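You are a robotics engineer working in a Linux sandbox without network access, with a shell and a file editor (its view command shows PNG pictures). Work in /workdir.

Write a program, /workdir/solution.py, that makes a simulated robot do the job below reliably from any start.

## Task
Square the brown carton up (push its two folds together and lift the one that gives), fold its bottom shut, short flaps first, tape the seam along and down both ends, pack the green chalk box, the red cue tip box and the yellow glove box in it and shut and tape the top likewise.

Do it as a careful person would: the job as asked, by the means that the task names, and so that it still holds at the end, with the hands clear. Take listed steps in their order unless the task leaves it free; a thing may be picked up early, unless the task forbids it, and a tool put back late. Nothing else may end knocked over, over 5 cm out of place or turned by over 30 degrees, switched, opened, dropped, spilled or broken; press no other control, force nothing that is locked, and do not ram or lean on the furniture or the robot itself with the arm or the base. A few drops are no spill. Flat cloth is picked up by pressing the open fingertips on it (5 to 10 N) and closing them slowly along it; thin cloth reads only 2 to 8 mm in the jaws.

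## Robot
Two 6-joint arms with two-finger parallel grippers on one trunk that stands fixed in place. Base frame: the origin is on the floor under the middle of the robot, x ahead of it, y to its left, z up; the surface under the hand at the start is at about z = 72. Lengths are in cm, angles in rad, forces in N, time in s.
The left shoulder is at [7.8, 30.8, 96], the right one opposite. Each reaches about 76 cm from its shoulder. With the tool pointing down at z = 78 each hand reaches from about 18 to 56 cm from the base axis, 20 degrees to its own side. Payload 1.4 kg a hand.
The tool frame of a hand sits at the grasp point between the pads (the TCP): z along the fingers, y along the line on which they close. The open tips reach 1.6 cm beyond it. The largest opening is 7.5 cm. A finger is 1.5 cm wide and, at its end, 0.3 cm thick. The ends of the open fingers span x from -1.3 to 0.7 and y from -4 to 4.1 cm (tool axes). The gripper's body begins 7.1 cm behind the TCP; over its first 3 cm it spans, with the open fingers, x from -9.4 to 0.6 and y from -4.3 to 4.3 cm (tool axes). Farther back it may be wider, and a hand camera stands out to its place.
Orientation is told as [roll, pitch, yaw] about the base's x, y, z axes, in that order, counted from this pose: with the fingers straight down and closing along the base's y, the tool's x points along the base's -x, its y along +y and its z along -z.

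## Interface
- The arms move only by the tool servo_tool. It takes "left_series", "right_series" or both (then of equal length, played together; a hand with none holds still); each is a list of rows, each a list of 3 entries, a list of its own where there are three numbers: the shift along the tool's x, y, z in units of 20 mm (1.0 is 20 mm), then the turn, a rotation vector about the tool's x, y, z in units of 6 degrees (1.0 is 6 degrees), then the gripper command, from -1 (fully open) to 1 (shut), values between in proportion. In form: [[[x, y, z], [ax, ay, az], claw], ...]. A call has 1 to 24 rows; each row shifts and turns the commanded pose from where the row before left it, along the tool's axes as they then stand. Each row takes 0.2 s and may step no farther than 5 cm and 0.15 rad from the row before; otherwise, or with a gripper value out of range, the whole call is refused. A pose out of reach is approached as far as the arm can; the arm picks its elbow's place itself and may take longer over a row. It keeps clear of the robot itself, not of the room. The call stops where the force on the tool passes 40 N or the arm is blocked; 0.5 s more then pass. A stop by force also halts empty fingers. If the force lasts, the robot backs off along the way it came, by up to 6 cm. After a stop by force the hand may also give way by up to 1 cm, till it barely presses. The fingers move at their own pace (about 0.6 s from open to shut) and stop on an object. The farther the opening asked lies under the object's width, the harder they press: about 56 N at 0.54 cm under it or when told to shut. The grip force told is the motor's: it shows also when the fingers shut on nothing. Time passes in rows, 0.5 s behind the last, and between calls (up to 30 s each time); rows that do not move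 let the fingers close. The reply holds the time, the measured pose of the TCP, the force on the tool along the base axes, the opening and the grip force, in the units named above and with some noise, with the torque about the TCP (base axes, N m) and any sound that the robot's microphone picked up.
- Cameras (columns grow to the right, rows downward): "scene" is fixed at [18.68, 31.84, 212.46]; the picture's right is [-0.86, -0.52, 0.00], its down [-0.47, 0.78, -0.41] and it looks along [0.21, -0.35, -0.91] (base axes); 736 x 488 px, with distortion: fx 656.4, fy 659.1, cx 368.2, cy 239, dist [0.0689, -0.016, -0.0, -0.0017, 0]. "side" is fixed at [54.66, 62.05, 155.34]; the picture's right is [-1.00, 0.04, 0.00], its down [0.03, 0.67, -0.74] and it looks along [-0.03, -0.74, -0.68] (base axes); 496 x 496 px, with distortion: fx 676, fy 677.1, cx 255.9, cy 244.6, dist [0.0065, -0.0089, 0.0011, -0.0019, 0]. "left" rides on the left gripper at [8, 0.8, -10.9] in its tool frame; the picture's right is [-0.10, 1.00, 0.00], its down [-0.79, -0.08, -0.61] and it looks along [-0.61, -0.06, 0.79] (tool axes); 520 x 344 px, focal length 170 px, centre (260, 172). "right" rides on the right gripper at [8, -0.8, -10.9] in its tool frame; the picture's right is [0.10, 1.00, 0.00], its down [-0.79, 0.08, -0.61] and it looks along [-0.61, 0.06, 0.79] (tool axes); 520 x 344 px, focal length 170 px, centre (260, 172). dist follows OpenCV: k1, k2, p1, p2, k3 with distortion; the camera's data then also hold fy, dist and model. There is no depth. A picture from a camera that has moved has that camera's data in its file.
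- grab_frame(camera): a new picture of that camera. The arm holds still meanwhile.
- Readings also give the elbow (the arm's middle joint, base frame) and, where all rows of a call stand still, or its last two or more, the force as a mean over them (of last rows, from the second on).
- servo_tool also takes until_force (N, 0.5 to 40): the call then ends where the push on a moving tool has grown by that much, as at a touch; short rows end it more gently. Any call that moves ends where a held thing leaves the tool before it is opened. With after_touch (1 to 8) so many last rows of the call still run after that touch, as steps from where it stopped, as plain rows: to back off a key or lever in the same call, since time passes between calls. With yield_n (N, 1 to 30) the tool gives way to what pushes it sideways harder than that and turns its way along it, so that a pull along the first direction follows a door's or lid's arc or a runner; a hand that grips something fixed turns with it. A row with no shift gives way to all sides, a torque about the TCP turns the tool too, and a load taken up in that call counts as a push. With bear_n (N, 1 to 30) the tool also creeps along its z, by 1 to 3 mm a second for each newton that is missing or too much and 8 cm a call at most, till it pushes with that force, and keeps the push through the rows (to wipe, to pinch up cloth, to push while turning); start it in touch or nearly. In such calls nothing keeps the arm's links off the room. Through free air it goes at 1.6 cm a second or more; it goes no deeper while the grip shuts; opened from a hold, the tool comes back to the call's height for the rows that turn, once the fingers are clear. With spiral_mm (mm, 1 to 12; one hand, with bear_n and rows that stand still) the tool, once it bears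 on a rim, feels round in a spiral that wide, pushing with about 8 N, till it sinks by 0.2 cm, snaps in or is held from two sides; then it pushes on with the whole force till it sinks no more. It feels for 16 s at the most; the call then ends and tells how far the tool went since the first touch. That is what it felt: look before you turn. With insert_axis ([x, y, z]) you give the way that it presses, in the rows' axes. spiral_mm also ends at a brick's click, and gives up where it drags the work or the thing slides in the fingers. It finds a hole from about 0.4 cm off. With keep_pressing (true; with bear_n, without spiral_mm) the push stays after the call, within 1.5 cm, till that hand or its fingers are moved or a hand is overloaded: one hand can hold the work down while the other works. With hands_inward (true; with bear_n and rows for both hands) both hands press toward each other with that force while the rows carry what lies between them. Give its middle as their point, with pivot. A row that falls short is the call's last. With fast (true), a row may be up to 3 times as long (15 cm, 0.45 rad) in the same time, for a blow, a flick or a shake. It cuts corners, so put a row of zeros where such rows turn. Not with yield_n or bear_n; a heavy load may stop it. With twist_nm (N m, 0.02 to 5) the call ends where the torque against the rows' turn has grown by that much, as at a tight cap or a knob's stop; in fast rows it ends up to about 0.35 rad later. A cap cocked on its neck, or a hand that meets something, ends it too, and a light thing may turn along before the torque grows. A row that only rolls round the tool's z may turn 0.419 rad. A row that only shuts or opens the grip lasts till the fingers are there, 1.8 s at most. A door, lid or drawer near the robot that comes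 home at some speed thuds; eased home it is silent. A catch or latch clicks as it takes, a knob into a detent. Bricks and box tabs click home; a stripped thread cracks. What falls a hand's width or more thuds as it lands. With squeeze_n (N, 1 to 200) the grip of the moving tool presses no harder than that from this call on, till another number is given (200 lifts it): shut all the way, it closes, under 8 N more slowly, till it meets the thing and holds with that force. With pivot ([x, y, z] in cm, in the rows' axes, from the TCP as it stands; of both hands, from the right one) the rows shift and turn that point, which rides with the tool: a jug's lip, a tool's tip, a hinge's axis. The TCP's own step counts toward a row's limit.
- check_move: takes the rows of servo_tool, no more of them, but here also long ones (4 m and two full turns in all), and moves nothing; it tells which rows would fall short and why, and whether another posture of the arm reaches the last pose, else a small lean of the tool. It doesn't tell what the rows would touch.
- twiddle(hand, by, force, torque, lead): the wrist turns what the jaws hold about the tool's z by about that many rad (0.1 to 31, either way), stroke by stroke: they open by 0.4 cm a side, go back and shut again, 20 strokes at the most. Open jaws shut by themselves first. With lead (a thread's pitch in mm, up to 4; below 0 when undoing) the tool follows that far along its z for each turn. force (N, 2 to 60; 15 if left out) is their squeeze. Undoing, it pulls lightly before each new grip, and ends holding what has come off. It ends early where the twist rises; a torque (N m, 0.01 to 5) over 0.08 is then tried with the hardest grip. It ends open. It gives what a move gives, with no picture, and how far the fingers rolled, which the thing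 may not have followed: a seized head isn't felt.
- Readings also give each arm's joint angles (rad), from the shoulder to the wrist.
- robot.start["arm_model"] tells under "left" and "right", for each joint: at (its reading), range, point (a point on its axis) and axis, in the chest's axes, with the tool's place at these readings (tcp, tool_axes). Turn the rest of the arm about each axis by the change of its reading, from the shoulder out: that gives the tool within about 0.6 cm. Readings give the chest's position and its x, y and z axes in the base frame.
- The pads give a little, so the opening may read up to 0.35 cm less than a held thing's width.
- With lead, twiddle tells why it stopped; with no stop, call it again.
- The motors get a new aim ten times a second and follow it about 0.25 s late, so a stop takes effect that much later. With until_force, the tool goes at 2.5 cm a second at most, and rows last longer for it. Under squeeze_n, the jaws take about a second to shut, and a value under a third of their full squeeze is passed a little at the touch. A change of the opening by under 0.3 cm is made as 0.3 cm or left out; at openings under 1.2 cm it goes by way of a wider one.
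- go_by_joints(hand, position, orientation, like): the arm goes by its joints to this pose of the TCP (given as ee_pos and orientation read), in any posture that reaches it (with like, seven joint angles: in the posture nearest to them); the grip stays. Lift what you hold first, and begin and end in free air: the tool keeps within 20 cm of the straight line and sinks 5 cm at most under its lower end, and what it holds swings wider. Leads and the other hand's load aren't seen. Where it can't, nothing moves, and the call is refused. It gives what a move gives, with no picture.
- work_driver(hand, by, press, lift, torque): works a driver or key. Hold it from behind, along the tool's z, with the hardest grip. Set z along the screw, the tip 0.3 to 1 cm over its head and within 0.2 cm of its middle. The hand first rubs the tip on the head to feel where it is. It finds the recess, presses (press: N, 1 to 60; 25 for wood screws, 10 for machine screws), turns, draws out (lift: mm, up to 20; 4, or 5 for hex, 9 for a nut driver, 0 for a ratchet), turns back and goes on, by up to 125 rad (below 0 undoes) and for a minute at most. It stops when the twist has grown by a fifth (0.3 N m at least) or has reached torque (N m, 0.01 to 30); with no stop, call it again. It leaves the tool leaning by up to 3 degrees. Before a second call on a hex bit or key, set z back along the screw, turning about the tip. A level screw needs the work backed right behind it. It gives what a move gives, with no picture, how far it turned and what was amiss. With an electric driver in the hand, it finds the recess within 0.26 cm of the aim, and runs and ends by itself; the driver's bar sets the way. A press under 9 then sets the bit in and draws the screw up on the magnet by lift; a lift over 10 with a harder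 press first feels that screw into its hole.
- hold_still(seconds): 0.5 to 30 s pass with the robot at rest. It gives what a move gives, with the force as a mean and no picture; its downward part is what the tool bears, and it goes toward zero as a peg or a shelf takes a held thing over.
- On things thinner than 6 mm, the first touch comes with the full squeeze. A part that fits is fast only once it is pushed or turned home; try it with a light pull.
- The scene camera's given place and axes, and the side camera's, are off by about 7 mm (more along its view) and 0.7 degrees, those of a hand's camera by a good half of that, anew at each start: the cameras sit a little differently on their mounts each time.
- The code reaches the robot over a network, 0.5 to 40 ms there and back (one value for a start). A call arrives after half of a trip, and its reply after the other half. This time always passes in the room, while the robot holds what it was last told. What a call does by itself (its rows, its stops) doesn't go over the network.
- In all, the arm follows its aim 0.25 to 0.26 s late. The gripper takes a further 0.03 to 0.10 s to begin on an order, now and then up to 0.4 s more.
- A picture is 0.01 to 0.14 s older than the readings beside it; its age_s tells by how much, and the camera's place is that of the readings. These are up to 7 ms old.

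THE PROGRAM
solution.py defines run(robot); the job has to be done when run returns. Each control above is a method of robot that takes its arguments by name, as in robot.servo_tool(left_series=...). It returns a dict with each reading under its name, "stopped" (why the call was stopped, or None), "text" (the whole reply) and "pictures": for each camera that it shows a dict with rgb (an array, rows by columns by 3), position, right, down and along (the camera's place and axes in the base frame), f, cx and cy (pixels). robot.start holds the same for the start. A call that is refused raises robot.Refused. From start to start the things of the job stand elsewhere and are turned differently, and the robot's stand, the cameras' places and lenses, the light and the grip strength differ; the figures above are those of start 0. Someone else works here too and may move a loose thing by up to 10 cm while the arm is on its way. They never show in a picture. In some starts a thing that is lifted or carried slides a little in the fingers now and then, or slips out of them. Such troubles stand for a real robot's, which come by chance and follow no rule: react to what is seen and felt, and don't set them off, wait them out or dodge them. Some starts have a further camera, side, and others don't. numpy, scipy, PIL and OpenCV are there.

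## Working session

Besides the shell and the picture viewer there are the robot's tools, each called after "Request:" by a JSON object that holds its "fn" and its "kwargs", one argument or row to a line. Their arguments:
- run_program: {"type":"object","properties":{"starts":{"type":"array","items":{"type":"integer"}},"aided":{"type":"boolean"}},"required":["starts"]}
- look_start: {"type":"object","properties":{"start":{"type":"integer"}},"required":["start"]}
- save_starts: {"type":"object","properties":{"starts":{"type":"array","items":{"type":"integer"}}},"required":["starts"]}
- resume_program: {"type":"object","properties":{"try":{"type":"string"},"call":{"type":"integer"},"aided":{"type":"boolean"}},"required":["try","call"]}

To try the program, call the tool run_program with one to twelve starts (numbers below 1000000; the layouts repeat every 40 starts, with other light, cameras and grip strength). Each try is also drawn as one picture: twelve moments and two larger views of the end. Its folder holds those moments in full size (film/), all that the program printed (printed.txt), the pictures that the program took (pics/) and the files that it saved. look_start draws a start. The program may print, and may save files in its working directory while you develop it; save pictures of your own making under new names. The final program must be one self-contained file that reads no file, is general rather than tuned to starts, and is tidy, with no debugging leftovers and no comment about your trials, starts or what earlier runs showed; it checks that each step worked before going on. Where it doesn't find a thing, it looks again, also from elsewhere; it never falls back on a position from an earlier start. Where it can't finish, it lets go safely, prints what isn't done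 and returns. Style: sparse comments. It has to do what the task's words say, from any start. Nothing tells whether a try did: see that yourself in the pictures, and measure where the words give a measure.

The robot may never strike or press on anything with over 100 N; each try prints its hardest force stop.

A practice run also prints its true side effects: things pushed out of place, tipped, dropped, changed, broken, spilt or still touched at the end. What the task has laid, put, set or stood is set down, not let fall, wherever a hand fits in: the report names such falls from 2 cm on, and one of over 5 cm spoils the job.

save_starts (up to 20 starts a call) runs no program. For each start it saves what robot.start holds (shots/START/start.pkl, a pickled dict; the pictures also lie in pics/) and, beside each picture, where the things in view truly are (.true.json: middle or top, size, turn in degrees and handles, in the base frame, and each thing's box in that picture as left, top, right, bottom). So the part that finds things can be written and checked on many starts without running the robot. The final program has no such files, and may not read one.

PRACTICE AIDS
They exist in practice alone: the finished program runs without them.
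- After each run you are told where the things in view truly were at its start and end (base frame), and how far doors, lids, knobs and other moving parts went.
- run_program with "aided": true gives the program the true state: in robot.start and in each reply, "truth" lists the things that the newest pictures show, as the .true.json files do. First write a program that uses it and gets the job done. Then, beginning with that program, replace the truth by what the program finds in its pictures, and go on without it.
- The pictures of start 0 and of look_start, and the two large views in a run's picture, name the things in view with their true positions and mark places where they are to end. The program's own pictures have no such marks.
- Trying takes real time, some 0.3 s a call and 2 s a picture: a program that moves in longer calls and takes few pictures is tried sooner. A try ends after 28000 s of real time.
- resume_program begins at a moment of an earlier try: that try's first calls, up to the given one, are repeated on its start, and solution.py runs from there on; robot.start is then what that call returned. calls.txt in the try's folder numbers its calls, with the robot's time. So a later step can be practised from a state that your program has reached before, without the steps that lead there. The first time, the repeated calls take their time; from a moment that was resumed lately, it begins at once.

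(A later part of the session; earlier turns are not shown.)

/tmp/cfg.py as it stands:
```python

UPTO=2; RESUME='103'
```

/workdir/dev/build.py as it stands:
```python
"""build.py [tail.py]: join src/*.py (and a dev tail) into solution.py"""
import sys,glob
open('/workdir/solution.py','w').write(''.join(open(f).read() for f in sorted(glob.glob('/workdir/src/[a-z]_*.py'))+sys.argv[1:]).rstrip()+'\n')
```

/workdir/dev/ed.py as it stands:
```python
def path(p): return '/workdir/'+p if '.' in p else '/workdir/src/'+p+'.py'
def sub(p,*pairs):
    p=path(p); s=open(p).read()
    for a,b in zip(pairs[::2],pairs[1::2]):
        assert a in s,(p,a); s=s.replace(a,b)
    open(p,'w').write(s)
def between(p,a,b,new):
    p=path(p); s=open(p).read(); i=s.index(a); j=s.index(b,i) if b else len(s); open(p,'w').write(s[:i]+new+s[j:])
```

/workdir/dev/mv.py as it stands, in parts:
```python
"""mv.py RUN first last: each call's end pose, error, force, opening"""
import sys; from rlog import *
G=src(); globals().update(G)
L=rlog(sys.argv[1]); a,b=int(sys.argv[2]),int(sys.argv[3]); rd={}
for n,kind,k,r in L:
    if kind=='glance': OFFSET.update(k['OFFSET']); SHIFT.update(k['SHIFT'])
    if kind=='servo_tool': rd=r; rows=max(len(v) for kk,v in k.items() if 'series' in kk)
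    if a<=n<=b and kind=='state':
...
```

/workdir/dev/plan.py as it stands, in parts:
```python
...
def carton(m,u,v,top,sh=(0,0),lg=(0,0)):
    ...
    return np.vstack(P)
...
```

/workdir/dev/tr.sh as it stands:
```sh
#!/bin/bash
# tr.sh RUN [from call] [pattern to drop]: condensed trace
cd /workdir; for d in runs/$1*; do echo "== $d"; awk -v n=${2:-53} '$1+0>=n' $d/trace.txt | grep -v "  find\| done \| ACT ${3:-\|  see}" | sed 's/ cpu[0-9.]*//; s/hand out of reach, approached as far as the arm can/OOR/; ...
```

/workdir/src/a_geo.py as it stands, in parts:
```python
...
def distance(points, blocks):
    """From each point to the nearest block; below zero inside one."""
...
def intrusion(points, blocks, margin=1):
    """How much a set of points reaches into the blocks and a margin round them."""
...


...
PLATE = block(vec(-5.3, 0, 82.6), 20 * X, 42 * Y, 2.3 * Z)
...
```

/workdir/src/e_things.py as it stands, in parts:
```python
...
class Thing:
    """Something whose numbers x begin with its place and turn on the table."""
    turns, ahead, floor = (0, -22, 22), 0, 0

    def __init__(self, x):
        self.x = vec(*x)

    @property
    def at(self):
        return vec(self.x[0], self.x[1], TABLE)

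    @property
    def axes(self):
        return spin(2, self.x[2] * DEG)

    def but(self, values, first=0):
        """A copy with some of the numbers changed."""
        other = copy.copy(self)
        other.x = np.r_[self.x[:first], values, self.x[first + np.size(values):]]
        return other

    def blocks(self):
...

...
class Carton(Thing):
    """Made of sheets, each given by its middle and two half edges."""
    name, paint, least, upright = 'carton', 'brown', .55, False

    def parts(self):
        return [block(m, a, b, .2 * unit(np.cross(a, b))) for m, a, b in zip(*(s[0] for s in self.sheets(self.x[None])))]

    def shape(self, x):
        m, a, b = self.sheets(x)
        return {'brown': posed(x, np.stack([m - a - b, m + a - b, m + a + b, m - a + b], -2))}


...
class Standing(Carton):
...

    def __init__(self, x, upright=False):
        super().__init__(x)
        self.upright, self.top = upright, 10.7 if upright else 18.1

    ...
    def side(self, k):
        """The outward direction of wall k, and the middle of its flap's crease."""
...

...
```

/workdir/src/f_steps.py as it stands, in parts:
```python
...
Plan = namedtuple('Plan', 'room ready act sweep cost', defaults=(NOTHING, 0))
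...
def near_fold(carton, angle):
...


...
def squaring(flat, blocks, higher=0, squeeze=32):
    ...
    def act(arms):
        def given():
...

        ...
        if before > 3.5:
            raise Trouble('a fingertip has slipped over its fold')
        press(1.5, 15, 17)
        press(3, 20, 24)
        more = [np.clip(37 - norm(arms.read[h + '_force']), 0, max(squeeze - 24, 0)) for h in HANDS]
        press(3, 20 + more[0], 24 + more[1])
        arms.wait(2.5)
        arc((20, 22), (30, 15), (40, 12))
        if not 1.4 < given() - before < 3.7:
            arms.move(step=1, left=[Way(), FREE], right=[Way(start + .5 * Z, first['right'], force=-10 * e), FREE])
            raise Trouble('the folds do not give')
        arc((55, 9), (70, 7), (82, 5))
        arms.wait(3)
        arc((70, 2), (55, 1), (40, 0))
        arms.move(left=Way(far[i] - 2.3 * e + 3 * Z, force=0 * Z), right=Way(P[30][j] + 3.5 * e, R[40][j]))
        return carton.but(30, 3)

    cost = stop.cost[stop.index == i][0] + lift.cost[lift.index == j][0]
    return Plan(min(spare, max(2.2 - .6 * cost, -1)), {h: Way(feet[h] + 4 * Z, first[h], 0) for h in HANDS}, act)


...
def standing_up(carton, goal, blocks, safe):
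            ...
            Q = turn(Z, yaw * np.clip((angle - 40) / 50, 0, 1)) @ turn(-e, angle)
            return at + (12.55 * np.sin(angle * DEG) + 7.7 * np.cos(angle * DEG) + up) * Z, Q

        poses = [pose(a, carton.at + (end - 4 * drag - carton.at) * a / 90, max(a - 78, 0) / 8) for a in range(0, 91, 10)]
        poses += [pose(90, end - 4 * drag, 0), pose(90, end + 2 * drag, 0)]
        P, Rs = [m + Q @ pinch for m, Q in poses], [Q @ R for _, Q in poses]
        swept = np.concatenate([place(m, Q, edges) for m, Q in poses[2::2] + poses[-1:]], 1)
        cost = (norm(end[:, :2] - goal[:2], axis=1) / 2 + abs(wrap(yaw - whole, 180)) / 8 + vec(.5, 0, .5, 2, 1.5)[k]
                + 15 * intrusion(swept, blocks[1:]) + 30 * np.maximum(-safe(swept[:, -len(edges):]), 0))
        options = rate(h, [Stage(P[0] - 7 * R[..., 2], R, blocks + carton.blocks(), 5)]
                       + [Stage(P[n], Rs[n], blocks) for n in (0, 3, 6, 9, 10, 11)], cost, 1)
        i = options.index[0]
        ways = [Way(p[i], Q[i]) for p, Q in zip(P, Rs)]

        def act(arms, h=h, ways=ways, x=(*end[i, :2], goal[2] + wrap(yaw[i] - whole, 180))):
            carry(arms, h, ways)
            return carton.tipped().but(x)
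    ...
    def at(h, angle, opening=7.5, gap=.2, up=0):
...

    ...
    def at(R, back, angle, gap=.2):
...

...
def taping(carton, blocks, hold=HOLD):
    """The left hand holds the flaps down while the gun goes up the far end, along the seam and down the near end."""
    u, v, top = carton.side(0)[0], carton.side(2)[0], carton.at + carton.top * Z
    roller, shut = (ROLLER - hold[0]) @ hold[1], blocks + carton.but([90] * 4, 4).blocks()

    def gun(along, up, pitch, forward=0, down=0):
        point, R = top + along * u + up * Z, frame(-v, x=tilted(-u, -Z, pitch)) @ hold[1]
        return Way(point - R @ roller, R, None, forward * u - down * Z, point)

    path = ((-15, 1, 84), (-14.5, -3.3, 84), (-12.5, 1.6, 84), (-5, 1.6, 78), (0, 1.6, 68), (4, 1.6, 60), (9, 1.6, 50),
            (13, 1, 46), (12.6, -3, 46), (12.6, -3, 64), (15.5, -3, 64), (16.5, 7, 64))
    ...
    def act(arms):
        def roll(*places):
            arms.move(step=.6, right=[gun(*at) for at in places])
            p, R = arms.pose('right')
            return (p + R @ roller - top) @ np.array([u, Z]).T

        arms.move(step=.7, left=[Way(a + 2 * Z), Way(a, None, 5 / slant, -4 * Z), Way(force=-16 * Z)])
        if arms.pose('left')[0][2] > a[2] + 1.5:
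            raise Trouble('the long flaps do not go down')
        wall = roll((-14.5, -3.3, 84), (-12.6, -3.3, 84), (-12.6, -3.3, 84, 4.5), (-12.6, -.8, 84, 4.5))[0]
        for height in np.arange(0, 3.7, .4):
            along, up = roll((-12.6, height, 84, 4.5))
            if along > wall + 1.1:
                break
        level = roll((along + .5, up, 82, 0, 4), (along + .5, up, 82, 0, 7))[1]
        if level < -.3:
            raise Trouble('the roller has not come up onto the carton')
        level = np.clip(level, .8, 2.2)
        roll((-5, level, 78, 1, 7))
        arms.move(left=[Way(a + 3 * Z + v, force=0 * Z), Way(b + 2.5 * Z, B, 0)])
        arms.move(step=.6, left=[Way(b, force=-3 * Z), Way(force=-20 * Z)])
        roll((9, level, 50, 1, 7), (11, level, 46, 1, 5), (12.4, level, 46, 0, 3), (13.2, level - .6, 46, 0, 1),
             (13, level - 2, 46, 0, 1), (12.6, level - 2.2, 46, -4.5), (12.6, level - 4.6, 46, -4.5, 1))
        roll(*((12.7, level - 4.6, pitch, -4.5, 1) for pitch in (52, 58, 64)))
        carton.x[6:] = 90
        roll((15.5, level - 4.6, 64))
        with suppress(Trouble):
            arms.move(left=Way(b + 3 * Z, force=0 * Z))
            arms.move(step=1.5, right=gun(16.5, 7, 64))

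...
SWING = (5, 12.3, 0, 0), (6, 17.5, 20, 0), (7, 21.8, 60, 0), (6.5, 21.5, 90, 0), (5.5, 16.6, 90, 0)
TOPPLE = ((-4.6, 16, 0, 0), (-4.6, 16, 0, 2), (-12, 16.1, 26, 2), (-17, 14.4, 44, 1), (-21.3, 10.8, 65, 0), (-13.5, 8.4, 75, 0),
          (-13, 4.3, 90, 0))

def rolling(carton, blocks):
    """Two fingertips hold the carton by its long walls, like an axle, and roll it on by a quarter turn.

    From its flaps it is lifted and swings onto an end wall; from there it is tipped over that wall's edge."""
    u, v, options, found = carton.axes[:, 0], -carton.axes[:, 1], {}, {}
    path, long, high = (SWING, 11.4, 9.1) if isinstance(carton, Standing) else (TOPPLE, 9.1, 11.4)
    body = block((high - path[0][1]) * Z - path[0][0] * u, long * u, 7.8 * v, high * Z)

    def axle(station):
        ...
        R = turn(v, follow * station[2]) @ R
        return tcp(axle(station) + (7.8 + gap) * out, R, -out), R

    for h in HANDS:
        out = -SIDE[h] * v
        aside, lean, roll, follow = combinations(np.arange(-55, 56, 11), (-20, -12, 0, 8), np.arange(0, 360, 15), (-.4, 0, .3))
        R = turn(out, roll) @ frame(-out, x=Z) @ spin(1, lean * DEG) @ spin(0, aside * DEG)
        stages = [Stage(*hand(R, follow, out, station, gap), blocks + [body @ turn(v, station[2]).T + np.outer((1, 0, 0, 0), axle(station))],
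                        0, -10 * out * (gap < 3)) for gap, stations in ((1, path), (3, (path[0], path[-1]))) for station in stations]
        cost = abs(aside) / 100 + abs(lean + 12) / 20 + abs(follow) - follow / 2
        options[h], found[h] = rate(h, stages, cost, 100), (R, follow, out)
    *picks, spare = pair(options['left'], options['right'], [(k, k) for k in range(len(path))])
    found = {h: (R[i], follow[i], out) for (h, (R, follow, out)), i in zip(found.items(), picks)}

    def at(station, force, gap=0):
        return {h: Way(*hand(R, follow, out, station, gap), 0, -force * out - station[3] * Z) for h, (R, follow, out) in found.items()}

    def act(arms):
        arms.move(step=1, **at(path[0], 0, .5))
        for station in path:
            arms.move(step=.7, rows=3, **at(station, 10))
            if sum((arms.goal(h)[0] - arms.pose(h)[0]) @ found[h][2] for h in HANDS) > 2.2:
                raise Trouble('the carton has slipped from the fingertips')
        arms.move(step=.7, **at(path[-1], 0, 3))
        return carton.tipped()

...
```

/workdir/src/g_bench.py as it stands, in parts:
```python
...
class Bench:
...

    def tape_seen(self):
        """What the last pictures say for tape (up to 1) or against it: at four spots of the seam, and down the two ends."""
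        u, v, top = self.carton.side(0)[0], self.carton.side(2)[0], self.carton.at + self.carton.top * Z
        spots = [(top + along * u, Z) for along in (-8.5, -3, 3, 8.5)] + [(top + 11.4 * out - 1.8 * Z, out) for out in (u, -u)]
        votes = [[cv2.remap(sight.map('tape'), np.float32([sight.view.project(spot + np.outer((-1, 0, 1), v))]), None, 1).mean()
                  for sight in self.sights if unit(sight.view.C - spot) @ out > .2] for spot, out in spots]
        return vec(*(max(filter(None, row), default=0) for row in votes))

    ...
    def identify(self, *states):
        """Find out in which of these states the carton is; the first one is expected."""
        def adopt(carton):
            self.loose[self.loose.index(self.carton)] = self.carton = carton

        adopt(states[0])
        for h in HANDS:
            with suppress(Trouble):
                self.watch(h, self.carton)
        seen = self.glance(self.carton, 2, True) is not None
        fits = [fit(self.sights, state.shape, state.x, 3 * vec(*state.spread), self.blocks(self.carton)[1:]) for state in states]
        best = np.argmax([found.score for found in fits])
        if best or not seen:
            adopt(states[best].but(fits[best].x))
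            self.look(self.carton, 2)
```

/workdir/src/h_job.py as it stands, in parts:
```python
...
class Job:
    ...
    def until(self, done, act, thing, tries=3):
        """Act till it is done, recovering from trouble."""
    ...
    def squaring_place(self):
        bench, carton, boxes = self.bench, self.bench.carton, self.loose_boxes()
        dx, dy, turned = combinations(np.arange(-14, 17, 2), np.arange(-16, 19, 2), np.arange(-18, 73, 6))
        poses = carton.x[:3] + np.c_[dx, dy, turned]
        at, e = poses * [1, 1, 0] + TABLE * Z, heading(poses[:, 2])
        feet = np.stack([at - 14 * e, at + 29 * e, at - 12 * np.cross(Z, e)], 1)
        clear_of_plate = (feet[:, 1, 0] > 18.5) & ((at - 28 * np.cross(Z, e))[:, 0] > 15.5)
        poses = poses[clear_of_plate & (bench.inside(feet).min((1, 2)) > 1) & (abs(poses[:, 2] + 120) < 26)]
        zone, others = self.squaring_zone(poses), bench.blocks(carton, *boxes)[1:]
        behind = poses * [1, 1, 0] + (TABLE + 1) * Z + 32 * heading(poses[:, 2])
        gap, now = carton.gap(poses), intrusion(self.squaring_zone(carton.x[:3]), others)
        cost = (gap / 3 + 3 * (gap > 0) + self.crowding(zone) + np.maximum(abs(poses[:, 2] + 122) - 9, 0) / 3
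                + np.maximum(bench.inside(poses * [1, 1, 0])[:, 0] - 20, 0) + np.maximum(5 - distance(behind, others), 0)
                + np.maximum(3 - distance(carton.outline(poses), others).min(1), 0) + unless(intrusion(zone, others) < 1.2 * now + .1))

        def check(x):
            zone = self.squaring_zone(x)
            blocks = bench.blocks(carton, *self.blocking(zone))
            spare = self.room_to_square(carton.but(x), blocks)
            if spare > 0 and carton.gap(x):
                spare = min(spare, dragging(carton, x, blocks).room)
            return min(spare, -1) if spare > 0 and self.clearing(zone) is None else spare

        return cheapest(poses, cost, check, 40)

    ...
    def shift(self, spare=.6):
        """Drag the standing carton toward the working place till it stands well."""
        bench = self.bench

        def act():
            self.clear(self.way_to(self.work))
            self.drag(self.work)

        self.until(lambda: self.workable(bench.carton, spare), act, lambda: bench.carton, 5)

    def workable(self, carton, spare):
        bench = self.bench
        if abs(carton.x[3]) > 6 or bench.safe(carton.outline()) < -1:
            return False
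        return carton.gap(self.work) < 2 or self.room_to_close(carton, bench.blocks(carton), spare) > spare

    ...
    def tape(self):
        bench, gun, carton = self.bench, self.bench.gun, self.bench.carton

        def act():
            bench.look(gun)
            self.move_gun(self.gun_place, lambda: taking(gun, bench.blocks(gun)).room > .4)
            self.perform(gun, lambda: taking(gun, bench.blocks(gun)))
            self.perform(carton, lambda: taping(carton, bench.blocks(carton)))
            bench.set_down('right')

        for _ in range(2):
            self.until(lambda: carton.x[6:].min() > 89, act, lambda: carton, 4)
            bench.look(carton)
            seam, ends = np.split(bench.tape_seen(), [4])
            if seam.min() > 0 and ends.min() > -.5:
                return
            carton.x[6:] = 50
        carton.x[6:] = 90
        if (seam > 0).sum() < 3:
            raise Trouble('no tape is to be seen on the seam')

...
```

```bash
cd /workdir; awk '$1>=517 && $1<=553' runs/103_start91/trace.txt | cut -c1-170; dev/py dev/mv.py 103_start91 526 532 | cut -c1-140; echo; awk '/STEP 5/{f=1} /STEP 6/{f=0} f' runs/103_start82/trace.txt | grep -v hyp | cut -c1-170; for s in 81 83 89 90 92; do awk '/STEP 5/{f=1} /STEP 6/{f=0} f' runs/103_start$s/trace.txt | grep -A1 "done\|STEP" | grep "see" | cut -c1-130; done
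```

```text
 517   962   see carton off0.5 [43.8 -10.5 144.6 -1.4 92.0 92.0 90.0 90.0] err [0.0 0.5 -0.4 0.9 1.1 -4.0 -0.4 -0.3] z12.6 tilt90 f0.87/3.0 cpu0.5
 517   962 STEP 5 turning it over
 517   962  plan rolling left right room2.6 cpu1.7
 523   977   see carton off0.7 [43.5 -10.6 146.3 -3.4 92.0 92.0 90.0 90.0] err [-0.3 0.4 1.3 -1.1 1.1 -4.0 -0.4 -0.3] z12.6 tilt90 f0.91/2.5 cpu0.5
 523   977  plan rolling left right room2.6 cpu1.7
 525   983  ACT rolling
 539  1005   see carton off0.6 [43.7 -10.0 146.1 -2.5 92.0 92.0 90.0 90.0] err [0.1 0.4 -0.9 -0.1 1.2 -3.9 -0.4 -0.3] z12.6 tilt90 f0.88/3.0 cpu0.5
 539  1005   hyp Standing [43.7 -10.0 146.1 -2.6 92.0 92.0 90.0 90.0] f0.88/3.0 s1333
 539  1005   hyp Toppled [41.6 -8.4 146.5] f0.67/2.8 s955
 539  1005   hyp Standing [43.6 -10.2 146.3 -2.6 -0.0 0.0 0.0 0.0] f0.92/3.0 s1431
 544  1008   see carton off0.3 [43.6 -10.0 146.8 -2.9 0.0 0.0 0.0 -0.0] err [0.1 0.4 -0.2 -0.5 -1.2 0.0 -1.2 -0.8] z12.6 tilt90 f0.91/3.0 cpu0.5
 544  1008  TROUBLE the carton has slipped from the fingertips @ act:1678 < act:2520 < perform:2025 < perform:2522 < tip:2069
 553  1018   see carton off0.2 [43.5 -10.0 146.6 -3.0 0.0 0.0 0.0 -0.0] err [-0.0 0.4 -0.4 -0.5 -1.2 0.0 -1.2 -0.8] z12.6 tilt90 f0.91/3.0 cpu0.5
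 553  1018 STEP 6 packing the green box
526 l r3 aim 44.9 0.4 84.7 off -0.1 0.1 0.2 z -0.27 -0.91 -0.31 x -0.90 0.35 -0.25 F 0.0 0.0 0.0 read 10 0 -3 o0.0
526 r r3 aim 34.1 -16.3 84.4 off -0.2 0.0 0.2 z 0.40 0.83 -0.40 x -0.46 0.56 0.69 F 0.0 0.0 0.0 read -2 -2 5 o0.0
527 l r7 aim 44.7 0.0 84.7 off -0.1 -0.2 0.1 z -0.27 -0.91 -0.31 x -0.90 0.35 -0.25 F -5.6 -8.3 0.0 read 12 7 -4 o0.0
527 r r7 aim 34.4 -15.9 84.4 off -0.0 -0.2 0.0 z 0.40 0.83 -0.40 x -0.46 0.56 0.69 F 5.6 8.3 0.0 read -8 -11 3 o0.0
528 l r8 aim 43.8 0.6 89.9 off -0.1 -0.1 0.1 z -0.27 -0.91 -0.31 x -0.90 0.35 -0.25 F -5.6 -8.3 0.0 read 14 7 -3 o0.0
528 r r8 aim 33.5 -15.3 89.6 off 0.2 -0.2 0.2 z 0.40 0.83 -0.40 x -0.46 0.56 0.69 F 5.6 8.3 0.0 read -2 -10 -4 o0.0
529 l r7 aim 43.0 1.1 94.2 off -2.6 -1.8 0.4 z -0.27 -0.91 -0.31 x -0.90 0.35 -0.25 F -5.6 -8.3 0.0 read -0 -1 -3 o0.0
529 r r7 aim 32.7 -14.8 93.9 off 0.9 0.2 1.0 z 0.40 0.83 -0.40 x -0.46 0.56 0.69 F 5.6 8.3 0.0 read 0 -0 -4 o0.0
530 l r7 aim 40.5 -0.6 94.6 off -0.1 -0.1 0.5 z -0.35 -0.90 -0.28 x -0.89 0.41 -0.20 F 0.0 0.0 0.0 read 1 1 1 o0.0
530 r r7 aim 33.6 -14.6 94.9 off 0.1 0.0 0.4 z 0.42 0.82 -0.38 x -0.50 0.56 0.66 F 0.0 0.0 0.0 read 0 1 -3 o0.0
531 l r4 aim 40.5 -0.6 94.6 off -0.1 -0.1 0.5 z -0.35 -0.90 -0.28 x -0.89 0.41 -0.20 F 0.0 0.0 0.0 read 0 0 1 o3.5
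532 l r4 aim 42.2 3.9 98.0 off 1.0 -0.1 -0.1 z -0.35 -0.90 -0.28 x -0.89 0.41 -0.20 F 0.0 0.0 0.0 read -14 -4 -4 o3.5

 516   978 STEP 5 turning it over
 516   978  plan rolling left right room3.0 cpu1.5
 522   993   see carton off0.3 [46.5 4.3 139.4 -2.9 92.0 92.1 90.0 90.0] err [-0.2 -0.3 -0.6 -0.3 0.7 -2.6 -0.2 -0.3] z12.6 tilt90 f0.88/2.5 cpu0.5
 522   993  ACT rolling
 529  1006  done rolling
 535  1016   see carton off1.2 [39.2 10.6 137.5] err [-3.2 2.4 -0.2] z11.3 tilt92 f0.84/3.0 cpu0.4
 535  1016  plan rolling left right room0.9 cpu0.2
 540  1027   see carton off0.7 [39.2 10.2 139.3] err [-3.2 2.1 1.6] z11.3 tilt92 f0.94/1.4 cpu0.6
 540  1027  plan rolling left right room0.9 cpu0.1
 542  1032  ACT rolling
 559  1063   see carton off13.3 [42.8 3.6 167.9] err [-2.2 0.5 -3.1] z5.2 tilt90 f0.67/3.0 f0.68/3.0 cpu1.4
 564  1071   see carton off0.2 [44.8 2.8 168.8 2.5 0.0 0.0 0.0 -0.0] err [-0.2 -0.3 -0.2 0.4 -0.3 0.2 -1.4 -0.6] z5.2 tilt90 f0.93/3.0 cpu0.4
 564  1071  TROUBLE the carton has slipped from the fingertips @ act:1678 < act:2520 < perform:2025 < perform:2522 < tip:2069
 573  1081   see carton off0.1 [44.7 2.8 168.4 1.8 0.0 0.0 0.0 -0.0] err [-0.3 -0.3 -0.6 -0.2 -0.3 0.2 -1.4 -0.6] z5.2 tilt90 f0.92/3.0 cpu0.5
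 285   574   see carton off1.0 [35.4 -6.2 144.8] err [-3.5 2.2 -0.3] z11.3 tilt88 f0.88/2.9 cpu0.4
 304   611   see carton off2.3 [42.0 -12.2 150.6 2.6 0.0 0.0 -0.0 -0.0] err [-0.0 -0.1 -0.4 -0.2 -1.2 -0.1 -1.1 -0.9] z5.2 tilt90 
 309   589   see carton off1.2 [28.2 -3.0 127.7] err [-2.4 3.3 0.6] z11.3 tilt87 f0.77/2.9 cpu0.4
 328   627   see carton off4.6 [35.4 -10.4 136.7 1.1 0.0 0.0 -0.0 -0.0] err [-0.4 -0.1 0.7 -1.0 -0.4 -1.1 -1.4 -2.8] z5.2 tilt90 f
 418   795   see carton off0.3 [32.2 0.7 138.9] err [-3.0 3.0 -0.1] z11.3 tilt87 f0.83/3.0 cpu0.4
 437   828   see carton off0.4 [38.5 -5.2 139.3 1.8 -0.0 0.0 0.0 0.0] err [-0.2 0.4 0.3 -0.6 -0.2 -1.2 -1.0 -2.9] z5.2 tilt90 f0.8
 362   703   see carton off4.6 [39.3 -0.1 148.9] err [-3.1 2.6 -0.2] z11.3 tilt93 f0.88/3.0 f0.88/3.0 cpu1.2
 383   745   see carton off3.0 [47.2 -5.8 158.7 1.7 0.0 0.0 0.0 -0.0] err [0.1 0.3 -0.3 -0.4 -1.0 0.0 -1.2 -0.9] z5.2 tilt90 f0.95
 379   728   see carton off1.2 [34.6 -3.8 145.7] err [-3.6 2.2 0.2] z11.3 tilt88 f0.89/2.9 cpu0.4
 398   763   see carton off2.3 [41.7 -9.9 150.5 2.4 0.0 0.0 0.0 -0.0] err [-0.1 0.1 -0.5 0.5 -0.1 -0.1 -1.2 -0.8] z5.2 tilt90 f0.9
```

```bash
cd /workdir; cat src/d_fit.py | sed -n 1,175p
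```

```text
# ---------------------------------------------------------------- finding things

# Hue (degrees), its tolerance and half the usual saturation.
PAINTS = {'brown': (44.5, 10.5, .19), 'yellow': (22, 12, .2), 'red': (85, 11, .25), 'green': (-63, 22, .14),
          'tape': (40, 12, .5)}
GRID = np.stack(np.meshgrid(np.arange(-5., 95), np.arange(-75., 55), [TABLE], indexing='ij'), -1)[:, :, 0]


class Sight:
    """What the pixels of a view speak for: from -1 (against) to 1 (for), and 0 where something is in the way."""

    def __init__(self, view, white):
        self.view, self.maps, hulls = view, {}, []
        for h, (angles, width, held) in view.arms.items():
            c = chain(h, angles + OFFSET[h])
            body = skin(c, width, held)
            hulls += ([body[norm(body[:, :3] - view.C, axis=1) > 6] + [0, 0, 0, .25], links(c)] if h == view.camera
                      else [body + [0, 0, 0, .6], hull(c)])
        hulls, blocks = np.vstack(hulls), [grown(b, .4) for b in TRUNK]
        rows, columns = view.rgb.shape[:2]
        pixels = np.stack(np.meshgrid(np.arange(1.5, columns, 4), np.arange(1.5, rows, 4)), -1)
        self.rays = (view.rays(pixels.reshape(-1, 2)) @ view.A.T).reshape(*pixels.shape[:2], 3)
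        away = hulls[:, :3] - view.C
        far = norm(away, axis=1)
        wide = np.sqrt(np.maximum(1 - ((hulls[:, 3] + .015 * far) / far) ** 2, 0))
        self.hidden = (self.rays @ unit(away[wide > 0]).T > wide[wide > 0]).any(-1) | (self.depth(blocks) < np.inf)
        r, g, b = np.moveaxis(cv2.GaussianBlur(view.rgb.astype(np.float32), (0, 0), .6) / np.float32(unit(white) * 3 ** .5), -1, 0)
        self.level = (r + g + b) / 3
        self.hue, self.strength = np.arctan2(r - g, g - b) / DEG, np.hypot(r - g, g - b) / (self.level + 10)
        middle = self.depth([block(vec(36, -5, TABLE), 18 * X, 28 * Y, .1 * Z)]) < np.inf
        plain = self.level[self.shown(self.hidden | ~middle) & (self.strength < .08)]
        self.level /= np.percentile(plain, 75) if len(plain) > 200 else white.mean()

    def depth(self, blocks):
        found = np.full(self.rays.shape[:2], np.inf)
        for b in blocks:
            dual = np.linalg.inv(b[1:])
            start, pace = (self.view.C - b[0]) @ dual, self.rays @ dual + 1e-9
            enter, leave = ((-np.sign(pace) - start) / pace).max(-1), ((np.sign(pace) - start) / pace).min(-1)
            found = np.where(np.maximum(enter, 0) < leave, np.minimum(found, enter), found)
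        return found

    def shown(self, hidden):
        return cv2.resize(np.float32(hidden), self.level.shape[::-1]) < .3

    def shows(self, point, radius):
        """How well the surroundings of a point are seen."""
        spots = np.int32(self.view.project(point + radius * heading(np.arange(0, 360, 30))) // 4)
        within = ((spots >= 0) & (spots < self.hidden.shape[::-1])).all(1)
        free = ~self.hidden[spots[within, 1], spots[within, 0]]
        return free.sum() * self.view.f[0] / (norm(point - self.view.C) + 20) * (self.view.A[:, 2] @ (point - self.view.C) > 0)

    def likeness(self, paint):
        if paint == 'table':
            return np.minimum(2 - self.strength / .07, (self.level - .52) / .1)
        if paint == 'dark':
            return (.5 - self.level) / .12
        if paint == 'roll':
            return np.max([self.likeness('tape'), self.likeness('red'), np.minimum(self.likeness('brown'), 0)], 0)
        hue, tolerance, half = PAINTS[paint]
        value = np.minimum(2 * self.strength / half - 2, (tolerance - abs(self.hue - hue)) / 3)
        label = np.minimum(np.maximum(self.level - 1.1, .4 - self.level) / .1 - 1, 0)
        return np.where(self.strength < .2, np.maximum(value, label), value) if paint in BOXES else value

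    def map(self, paint, blocks=(), far=1e3):
        """Blocks nearer than `far` hide what is sought; those behind it may look like it, and so count less."""
        if paint not in self.maps:
            self.maps[paint] = np.clip(self.likeness(paint), -1, 1).astype(np.float32)
        depth = self.depth(blocks)
        votes = self.maps[paint] * self.shown(self.hidden | (depth < far))
        return np.where(self.shown(depth < np.inf), votes, np.minimum(votes, .3 * votes))


def heat(sights, paint, height, blocks=()):
    """The mean vote of the sights over the table's grid, at a height above it."""
    total, count = 0, .5
    for sight in sights:
        where = np.float32(sight.view.project(GRID + height * Z))
        vote = cv2.remap(sight.map(paint, blocks), where, None, cv2.INTER_LINEAR)
        total, count = total + vote, count + (vote != 0)
    return np.float32(total / count)


def peak(votes, size):
    return GRID[np.unravel_index(cv2.blur(votes, (size, size)).argmax(), votes.shape)]


Fit = namedtuple('Fit', 'x fill seen score')


def fit(sights, shape, guess, spread, blocks=(), rounds=22, count=50):
    """The numbers x for which shape(x), convex polygons by paint, best covers that paint in the sights.

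    Also gives the balance of the votes inside the outline, and in how many views' worth it is seen."""
    rng, guess, spread = np.random.default_rng(0), vec(*guess), vec(*spread)
    first = shape(guess[None])
    middle, layers = np.mean([polygons[0].mean((0, 1)) for polygons in first.values()], 0), []
    for sight in sights:
        far = norm(middle - sight.view.C)
        if (middle - sight.view.C) @ sight.view.A[:, 2] > .4 * far:
            layers += [(sight.view, paint, sight.map(paint, blocks, far), far / sight.view.f[0]) for paint in first]

    def cover(corners, votes):
        low = np.clip(corners.min((0, 1)) // 16, 0, votes.shape[::-1])
        part = votes[low[1]:max(corners[..., 1].max() // 16 + 2, 0), low[0]:max(corners[..., 0].max() // 16 + 2, 0)]
        mask = np.zeros(part.shape, np.uint8)
        for polygon in np.int32(corners - 16 * low) if part.size else ():
            cv2.fillConvexPoly(mask, polygon, 1, cv2.LINE_8, 4)
        return part[mask.view(bool)]

    mean, cov = guess, np.diag(spread ** 2)
    for k in range(rounds):
        tries = mean + rng.normal(size=(count * (3 if k < 2 else 1), len(mean))) @ np.linalg.cholesky(cov).T
        drawn, score = shape(tries), -.3 * (((tries - guess) / spread) ** 2).sum(1)
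        for view, paint, votes, scale in layers:
            score += [cover(corners, votes).sum() * scale * .2 for corners in np.int32(16 * view.project(drawn[paint]))]
        best = tries[np.argsort(-score)[:count // 5]]
        step, mean = best - mean, best.mean(0)
        cov = .45 * cov + .55 * (.3 * step.T @ step / len(best) + .7 * np.cov(best.T)) + 1e-6 * np.diag(spread ** 2)
    drawn, total, shown, seen = shape(mean[None]), 0, 1e-6, 0
    for view, paint, votes, scale in layers:
        corners = view.project(drawn[paint][0])
        inside = cover(np.int32(16 * corners), votes)
        total, shown = total + np.sign(inside).sum() * scale, shown + np.count_nonzero(inside) * scale
        seen += np.count_nonzero(inside) / max(cv2.contourArea(cv2.convexHull(np.float32(corners.reshape(-1, 2)))), 1)
    return Fit(mean, total / shown, seen / len(first), score.max())


def posed(x, points):
    """Points of a thing whose first three numbers are its x, y and turn."""
    R = spin(2, x[:, 2] * DEG)
    return np.c_[x[:, :2], np.full(len(x), TABLE)][:, None, None] + points @ np.swapaxes(R, 1, 2)[:, None]


def faces(middle, size):
    corners = SIGNS[:, 1:] * size / 2 + middle
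    return corners[[[1, 3, 7, 5], [0, 1, 3, 2], [4, 5, 7, 6], [0, 1, 5, 4], [2, 3, 7, 6]]]


def disc(middle, radius):
    """A level disc as four-cornered pieces."""
    rim = middle + radius * heading(np.arange(18) * 20)
    return rim[[[i, i + 1, 16 - i, 17 - i] for i in range(8)]]


BOXES = {'green': vec(10.5, 5.4, 2.8), 'red': vec(9, 5, 3), 'yellow': vec(12, 5.6, 3.4)}


def table_corner(sights):
    """The table's near left corner, and the direction that leads away from its front edge."""
    votes = np.max([heat(sights, paint, 0) for paint in ('table', 'brown', 'green', 'yellow')], 0)
    near = (norm(GRID[..., :2] - [42, 8], axis=-1) < 36) & (GRID[..., 0] > 16)
    cells, votes = GRID[near], votes[near]

    def loss(x):
        inside = (cells - [x[0], x[1], TABLE]) @ np.array([heading(x[2]), heading(x[2] - 90)]).T
        return -votes @ (1 + np.tanh(inside)).prod(1)

    x = min((minimize(loss, [45, y, -45], method='Powell') for y in (10, 25)), key=lambda found: found.fun).x
    return vec(x[0], x[1], TABLE), heading(x[2])


def leaflet(points):
    """The blocks of the tent-shaped leaflet, from the spots on its face."""
    points = points[(points[:, 2] > TABLE + 5) & (points[:, 2] < TABLE + 27) & (norm(points[:, :2], axis=1) < 110)]
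    best = 0, None, None
    for angle in np.arange(-90, 0, .5):
        foot = points @ heading(angle) - .364 * (points[:, 2] - TABLE)
        counts, edges = np.histogram(foot, 400, (0, 100))
        counts = np.convolve(counts, np.ones(5), 'same')
        best = max(best, (counts.max(), angle, abs(foot - edges[counts.argmax()]) < .9), key=lambda b: b[0])
    if best[0] < 100:
        return []
    away, along, face = heading(best[1]), heading(best[1] + 90), points[best[2]]
```

```bash
cd /workdir; cat > /tmp/e.py <<'E'
from ed import *
between('f_steps','TOPPLE = ','def rolling','''TOPPLE = ((-4.6, 16, 0, 0), (-4.6, 16, 0, 2), (-12, 16.1, 26, 2), (-17, 14.4, 44, 1), (-20.3, 11.8, 60, 0), (-21.5, 7.5, 79, 0),
          (-13, 6.3, 84, 0), (-13, 4.3, 90, 0))


''')
sub('f_steps','**at(station, 10))','**at(station, 14))','0, -10 * out * (gap < 3))','0, -14 * out * (gap < 3))',
 'if not 1.4 < given() - before < 3.7:','if not 1.4 < given() - before < 6:',
 '''    cost = stop.cost[stop.index == i][0] + lift.cost[lift.index == j][0]
    return Plan(min(spare, max(2.2 - .6 * cost, -1)),''','''    cost = stop.cost[stop.index == i][0] + lift.cost[lift.index == j][0]
    corners = np.array([near_fold(carton, a) - 12.55 * t for a in range(25, 70, 4)])
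    return Plan(min(spare, max(2.2 - .6 * cost, -1), 2 * distance(corners, [PLATE]).min() - 1),''',
 '15 * intrusion(swept, blocks[1:])','15 * intrusion(swept, blocks[1:] + [PLATE])')
sub('e_things','''    name, paint, least, upright = 'carton', 'brown', .55, False
''','''    name, paint, least, upright, taped = 'carton', 'brown', .55, False, False
''','''    def __init__(self, x, upright=False):
''','''    @property
    def taped(self):
        return self.x[6:].min() > 89

    def __init__(self, x, upright=False):
''')
sub('g_bench','''    def tape_seen(self):''','''    def tape_seen(self, carton):''',
 'u, v, top = self.carton.side(0)[0], self.carton.side(2)[0], self.carton.at + self.carton.top * Z','u, v, top = carton.side(0)[0], carton.side(2)[0], carton.at + carton.top * Z',
 '''        """Find out in which of these states the carton is; the first one is expected."""
''','''        """Find out in which of these states the carton is; the first one is expected.

        It has the same outline either way up, and only the tape tells which it is."""
''',
 '''        best = np.argmax([found.score for found in fits])
''','''        best = np.argmax([found.score + (300 * self.tape_seen(state.but(found.x))[:4].mean() if state.taped else 0)
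                          for state, found in zip(states, fits)])
''')
sub('h_job','self.until(lambda: carton.x[6:].min() > 89, act','self.until(lambda: carton.taped, act','bench.tape_seen()','bench.tape_seen(carton)',
 '''        clear_of_plate = (feet[:, 1, 0] > 18.5) & ((at - 28 * np.cross(Z, e))[:, 0] > 15.5)
''','''        clear_of_plate = np.min([(at + along * e - aside * np.cross(Z, e))[:, 0] for along, aside in ((25.5, 12.6), (0, 28))], 0) > 15.5
''','poses = poses[clear_of_plate & (bench','poses = poses[clear_of_plate & (feet[:, 1, 0] > 18.5) & (bench',
 '''        self.until(lambda: self.workable(bench.carton, spare), act, lambda: bench.carton, 5)
''','''        with suppress(Trouble):
            self.until(lambda: self.workable(bench.carton, spare), act, lambda: bench.carton, 3)
''','if abs(carton.x[3]) > 6 or','if abs(carton.x[3]) > 10 or')
E
dev/py /tmp/e.py; dev/tr.sh 103_start91 283 '\|XX' | awk '$1<480' | grep -v "OOR\|carton" | cut -c1-110 | awk '{$2="";print}' | sed 's/see tape gun//; s/z2.9 tilt0.*//'
```

```text
294  STEP 4 taping its bottom
299   off1.4 [14.6 -40.5 -47.8] err [-0.5 0.6 -0.8] 
299  plan nudging right room0.4
303   None [14.6 -40.5 -47.8] err [-0.5 0.6 -0.8] 
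308   off0.3 [14.6 -40.4 -46.9] err [-0.5 0.7 0.1] 
308  plan nudging right room0.3
318   off24.4 [14.8 -40.5 -47.4] err [-0.3 0.7 -0.4] 
318  plan nudging right room0.4
322   off0.4 [14.6 -40.1 -46.7] err [-0.4 1.0 0.3] 
331   off24.1 [14.9 -40.5 -48.4] err [-0.2 0.7 -1.4] 
331  plan nudging right room0.5
335   off0.6 [14.7 -40.0 -47.4] err [-0.3 1.2 -0.4] 
335  plan nudging right room0.1
345   off24.9 [14.8 -40.5 -46.9] err [-0.3 0.7 0.1] 
345  plan nudging right room0.5
349   off0.8 [14.5 -39.9 -46.3] err [-0.6 1.3 0.7] 
349  plan hauling right room2.4
359   off7.6 [14.6 -40.5 -48.1] err [-0.5 0.6 -1.1] 
359  plan nudging right room0.4
363   off0.8 [14.4 -39.9 -45.9] err [-0.7 1.3 1.1] 
363  plan hauling right room2.4
373   off7.5 [14.6 -40.5 -47.9] err [-0.4 0.6 -0.9] 
373  plan nudging right room0.4
377   off0.8 [14.4 -40.0 -46.0] err [-0.7 1.2 1.0] 
377  plan hauling right room2.4
387   off7.4 [14.6 -40.7 -46.9] err [-0.5 0.5 0.1] 
387  plan nudging right room0.5
391   off0.8 [14.4 -40.0 -45.9] err [-0.7 1.1 1.1] 
391  plan hauling right room2.4
401   off4.8 [14.6 -40.5 -47.8] err [-0.5 0.6 -0.8] 
401  TROUBLE it does not get there
416   off0.1 [14.6 -40.5 -47.9] err [-0.5 0.6 -0.9] 
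416  plan nudging right room0.3
420   None [14.6 -40.5 -47.9] err [-0.5 0.6 -0.9] 
425   off0.1 [14.6 -40.5 -47.6] err [-0.5 0.7 -0.6] 
425  plan nudging right room0.3
435   off10.9 [28.7 -43.3 -51.3] err [-0.2 0.3 -0.3] 
435  plan nudging right room3.0
439   off0.4 [28.8 -43.4 -50.2] err [-0.2 0.3 0.8] 
449   off11.0 [28.6 -43.4 -51.3] err [-0.1 0.4 -0.3] 
449  plan nudging right room3.0
453   off0.5 [28.4 -43.5 -50.8] err [-0.4 0.3 0.2] 
462   off2.8 [31.3 -51.1 -72.2] err [0.0 0.4 -0.2] 
462  plan nudging right room3.0
466   off0.3 [31.1 -51.2 -72.6] err [-0.2 0.3 -0.6] 
475   off1.6 [36.7 -45.8 -76.3] err [-0.1 0.3 -0.3] 
475  plan taking right room3.0
```

```bash
cd /workdir; grep -n "ACT\|done" runs/103_start91/trace.txt | awk '$2>300 && $2<480 {printf "%s %s %s; ",$2,$4,$5}'; echo; for r in "323 326" "352 355" "427 430" "440 443" "454 457"; do dev/py dev/mv.py 103_start91 $r right | cut -c1-130; echo; done; sed -n '/^def tacky/,/^def [a-su-z]/p' src/a_geo.py
```

```text
309 ACT nudging; 313 done nudging; 322 ACT nudging; 326 done nudging; 336 ACT nudging; 340 done nudging; 350 ACT hauling; 354 done hauling; 364 ACT hauling; 368 done hauling; 378 ACT hauling; 382 done hauling; 392 ACT hauling; 396 done hauling; 426 ACT nudging; 430 done nudging; 439 ACT nudging; 443 done nudging; 453 ACT nudging; 457 done nudging; 466 ACT nudging; 470 done nudging; 
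323 r r2 aim 17.8 -41.7 80.0 off -0.3 0.1 1.6 z -0.00 0.00 -1.00 x -0.92 0.38 0.00 F 0.0 0.0 0.0 read -0 -1 3 o6.0
324 r r6 aim 17.8 -41.7 79.0 off -0.0 -0.1 1.1 z 0.00 -0.00 -1.00 x -0.92 0.38 -0.00 F 0.0 0.0 -8.0 read -1 -0 3 o6.0
325 r r20 aim 32.7 -45.0 79.0 off 1.6 -1.0 0.3 z 0.00 -0.00 -1.00 x -0.61 0.79 -0.00 F 2.9 -0.6 -8.0 read -5 2 1 o6.0
326 r r8 aim 32.7 -45.0 82.0 off 0.2 -0.3 1.3 z 0.00 -0.00 -1.00 x -0.61 0.79 -0.00 F 0.0 0.0 0.0 read -1 -1 -2 o6.0

352 r r2 aim 17.3 -51.5 79.2 off -0.4 0.3 1.3 z 0.00 -0.00 -1.00 x -0.86 -0.51 -0.00 F 0.0 0.0 -3.0 read 2 1 2 o0.0
353 r r15 aim 20.4 -58.9 79.2 off 0.7 -1.3 0.9 z 0.00 -0.00 -1.00 x -0.86 -0.51 -0.00 F 1.2 -2.9 -7.0 read -2 5 0 o0.0
354 r r8 aim 20.4 -58.9 82.2 off 0.2 -0.6 1.9 z 0.00 -0.00 -1.00 x -0.86 -0.51 -0.00 F 0.0 0.0 0.0 read 0 1 -3 o0.0

427 r r2 aim 17.6 -41.7 80.0 off -0.1 0.2 0.1 z 0.00 -0.00 -1.00 x -0.92 0.38 -0.00 F 0.0 0.0 0.0 read 1 1 2 o6.0
428 r r6 aim 17.6 -41.7 79.0 off 0.2 0.0 0.1 z 0.00 -0.00 -1.00 x -0.92 0.38 -0.00 F 0.0 0.0 -8.0 read -0 -0 11 o6.0
429 r r20 aim 32.5 -45.1 79.0 off 0.4 -0.4 0.0 z 0.00 -0.00 -1.00 x -0.60 0.80 -0.00 F 2.9 -0.6 -8.0 read -7 2 8 o6.0
430 r r8 aim 32.5 -45.1 82.0 off 0.3 -0.2 0.2 z 0.00 -0.00 -1.00 x -0.60 0.80 -0.00 F 0.0 0.0 0.0 read -0 -1 -2 o6.0

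440 r r2 aim 28.7 -43.2 80.0 off -0.1 -0.1 0.1 z -0.00 0.00 -1.00 x -0.00 1.00 0.00 F 0.0 0.0 0.0 read -1 -1 3 o6.0
441 r r6 aim 28.7 -43.2 79.0 off -0.3 -0.1 0.0 z 0.00 -0.00 -1.00 x 0.00 1.00 -0.00 F 0.0 0.0 -8.0 read -2 -2 11 o6.0
442 r r12 aim 26.8 -45.3 79.0 off -0.1 -0.2 0.1 z 0.00 -0.00 -1.00 x 0.64 0.77 -0.00 F -1.5 -1.5 -8.0 read 6 -1 6 o6.0
443 r r8 aim 26.8 -45.3 82.0 off 0.3 -0.7 0.2 z -0.00 0.00 -1.00 x 0.64 0.77 -0.00 F 0.0 0.0 0.0 read 0 0 -3 o6.0

454 r r2 aim 28.6 -43.5 80.0 off -0.2 -0.0 0.1 z 0.00 0.00 -1.00 x -0.38 -0.92 -0.00 F 0.0 0.0 0.0 read -1 -1 3 o6.0
455 r r6 aim 28.6 -43.5 79.0 off -0.5 0.2 0.0 z 0.00 0.00 -1.00 x -0.38 -0.92 -0.00 F 0.0 0.0 -8.0 read -0 -1 11 o6.0
456 r r12 aim 30.5 -51.4 79.0 off -0.2 -0.1 -0.0 z 0.00 0.00 -1.00 x -0.79 -0.61 -0.00 F 0.7 -2.9 -8.0 read -4 6 7 o6.0
457 r r8 aim 30.5 -51.4 82.0 off 0.2 -0.3 0.3 z 0.00 -0.00 -1.00 x -0.79 -0.61 -0.00 F 0.0 0.0 0.0 read 0 1 -3 o6.0

def tacky(R, face=Z):
    """Those orientations in which a fingertip bears on a face with its pad; leaning onto one of its edges, it slides."""
    return R[abs(R[..., 0] @ face) < -.62 * R[..., 2] @ face]


def near(R, most):
```

```bash
cd /workdir; wc -l src/*.py; ls runs | tail -15; cat dev/mk.sh
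```

```text
   343 src/a_geo.py
   267 src/b_arm.py
   131 src/c_see.py
   181 src/d_fit.py
   192 src/e_things.py
   656 src/f_steps.py
   187 src/g_bench.py
   489 src/h_job.py
  2446 total
097_start46
098_start46
099_start45
100_start46
101_start47
102_start47
103_start80
103_start81
103_start82
103_start83
103_start89
103_start90
103_start91
103_start92
104_start89
#!/bin/bash
# mk.sh [UPTO] [RESUME run] : build solution.py with the dev tail
cd /workdir; echo -e "\nUPTO=${1:-99}; RESUME='${2:-}'" > /tmp/cfg.py; python3 dev/build.py dev/tail.py /tmp/cfg.py "${@:3}"; python3 -m py_compile solution.py
```

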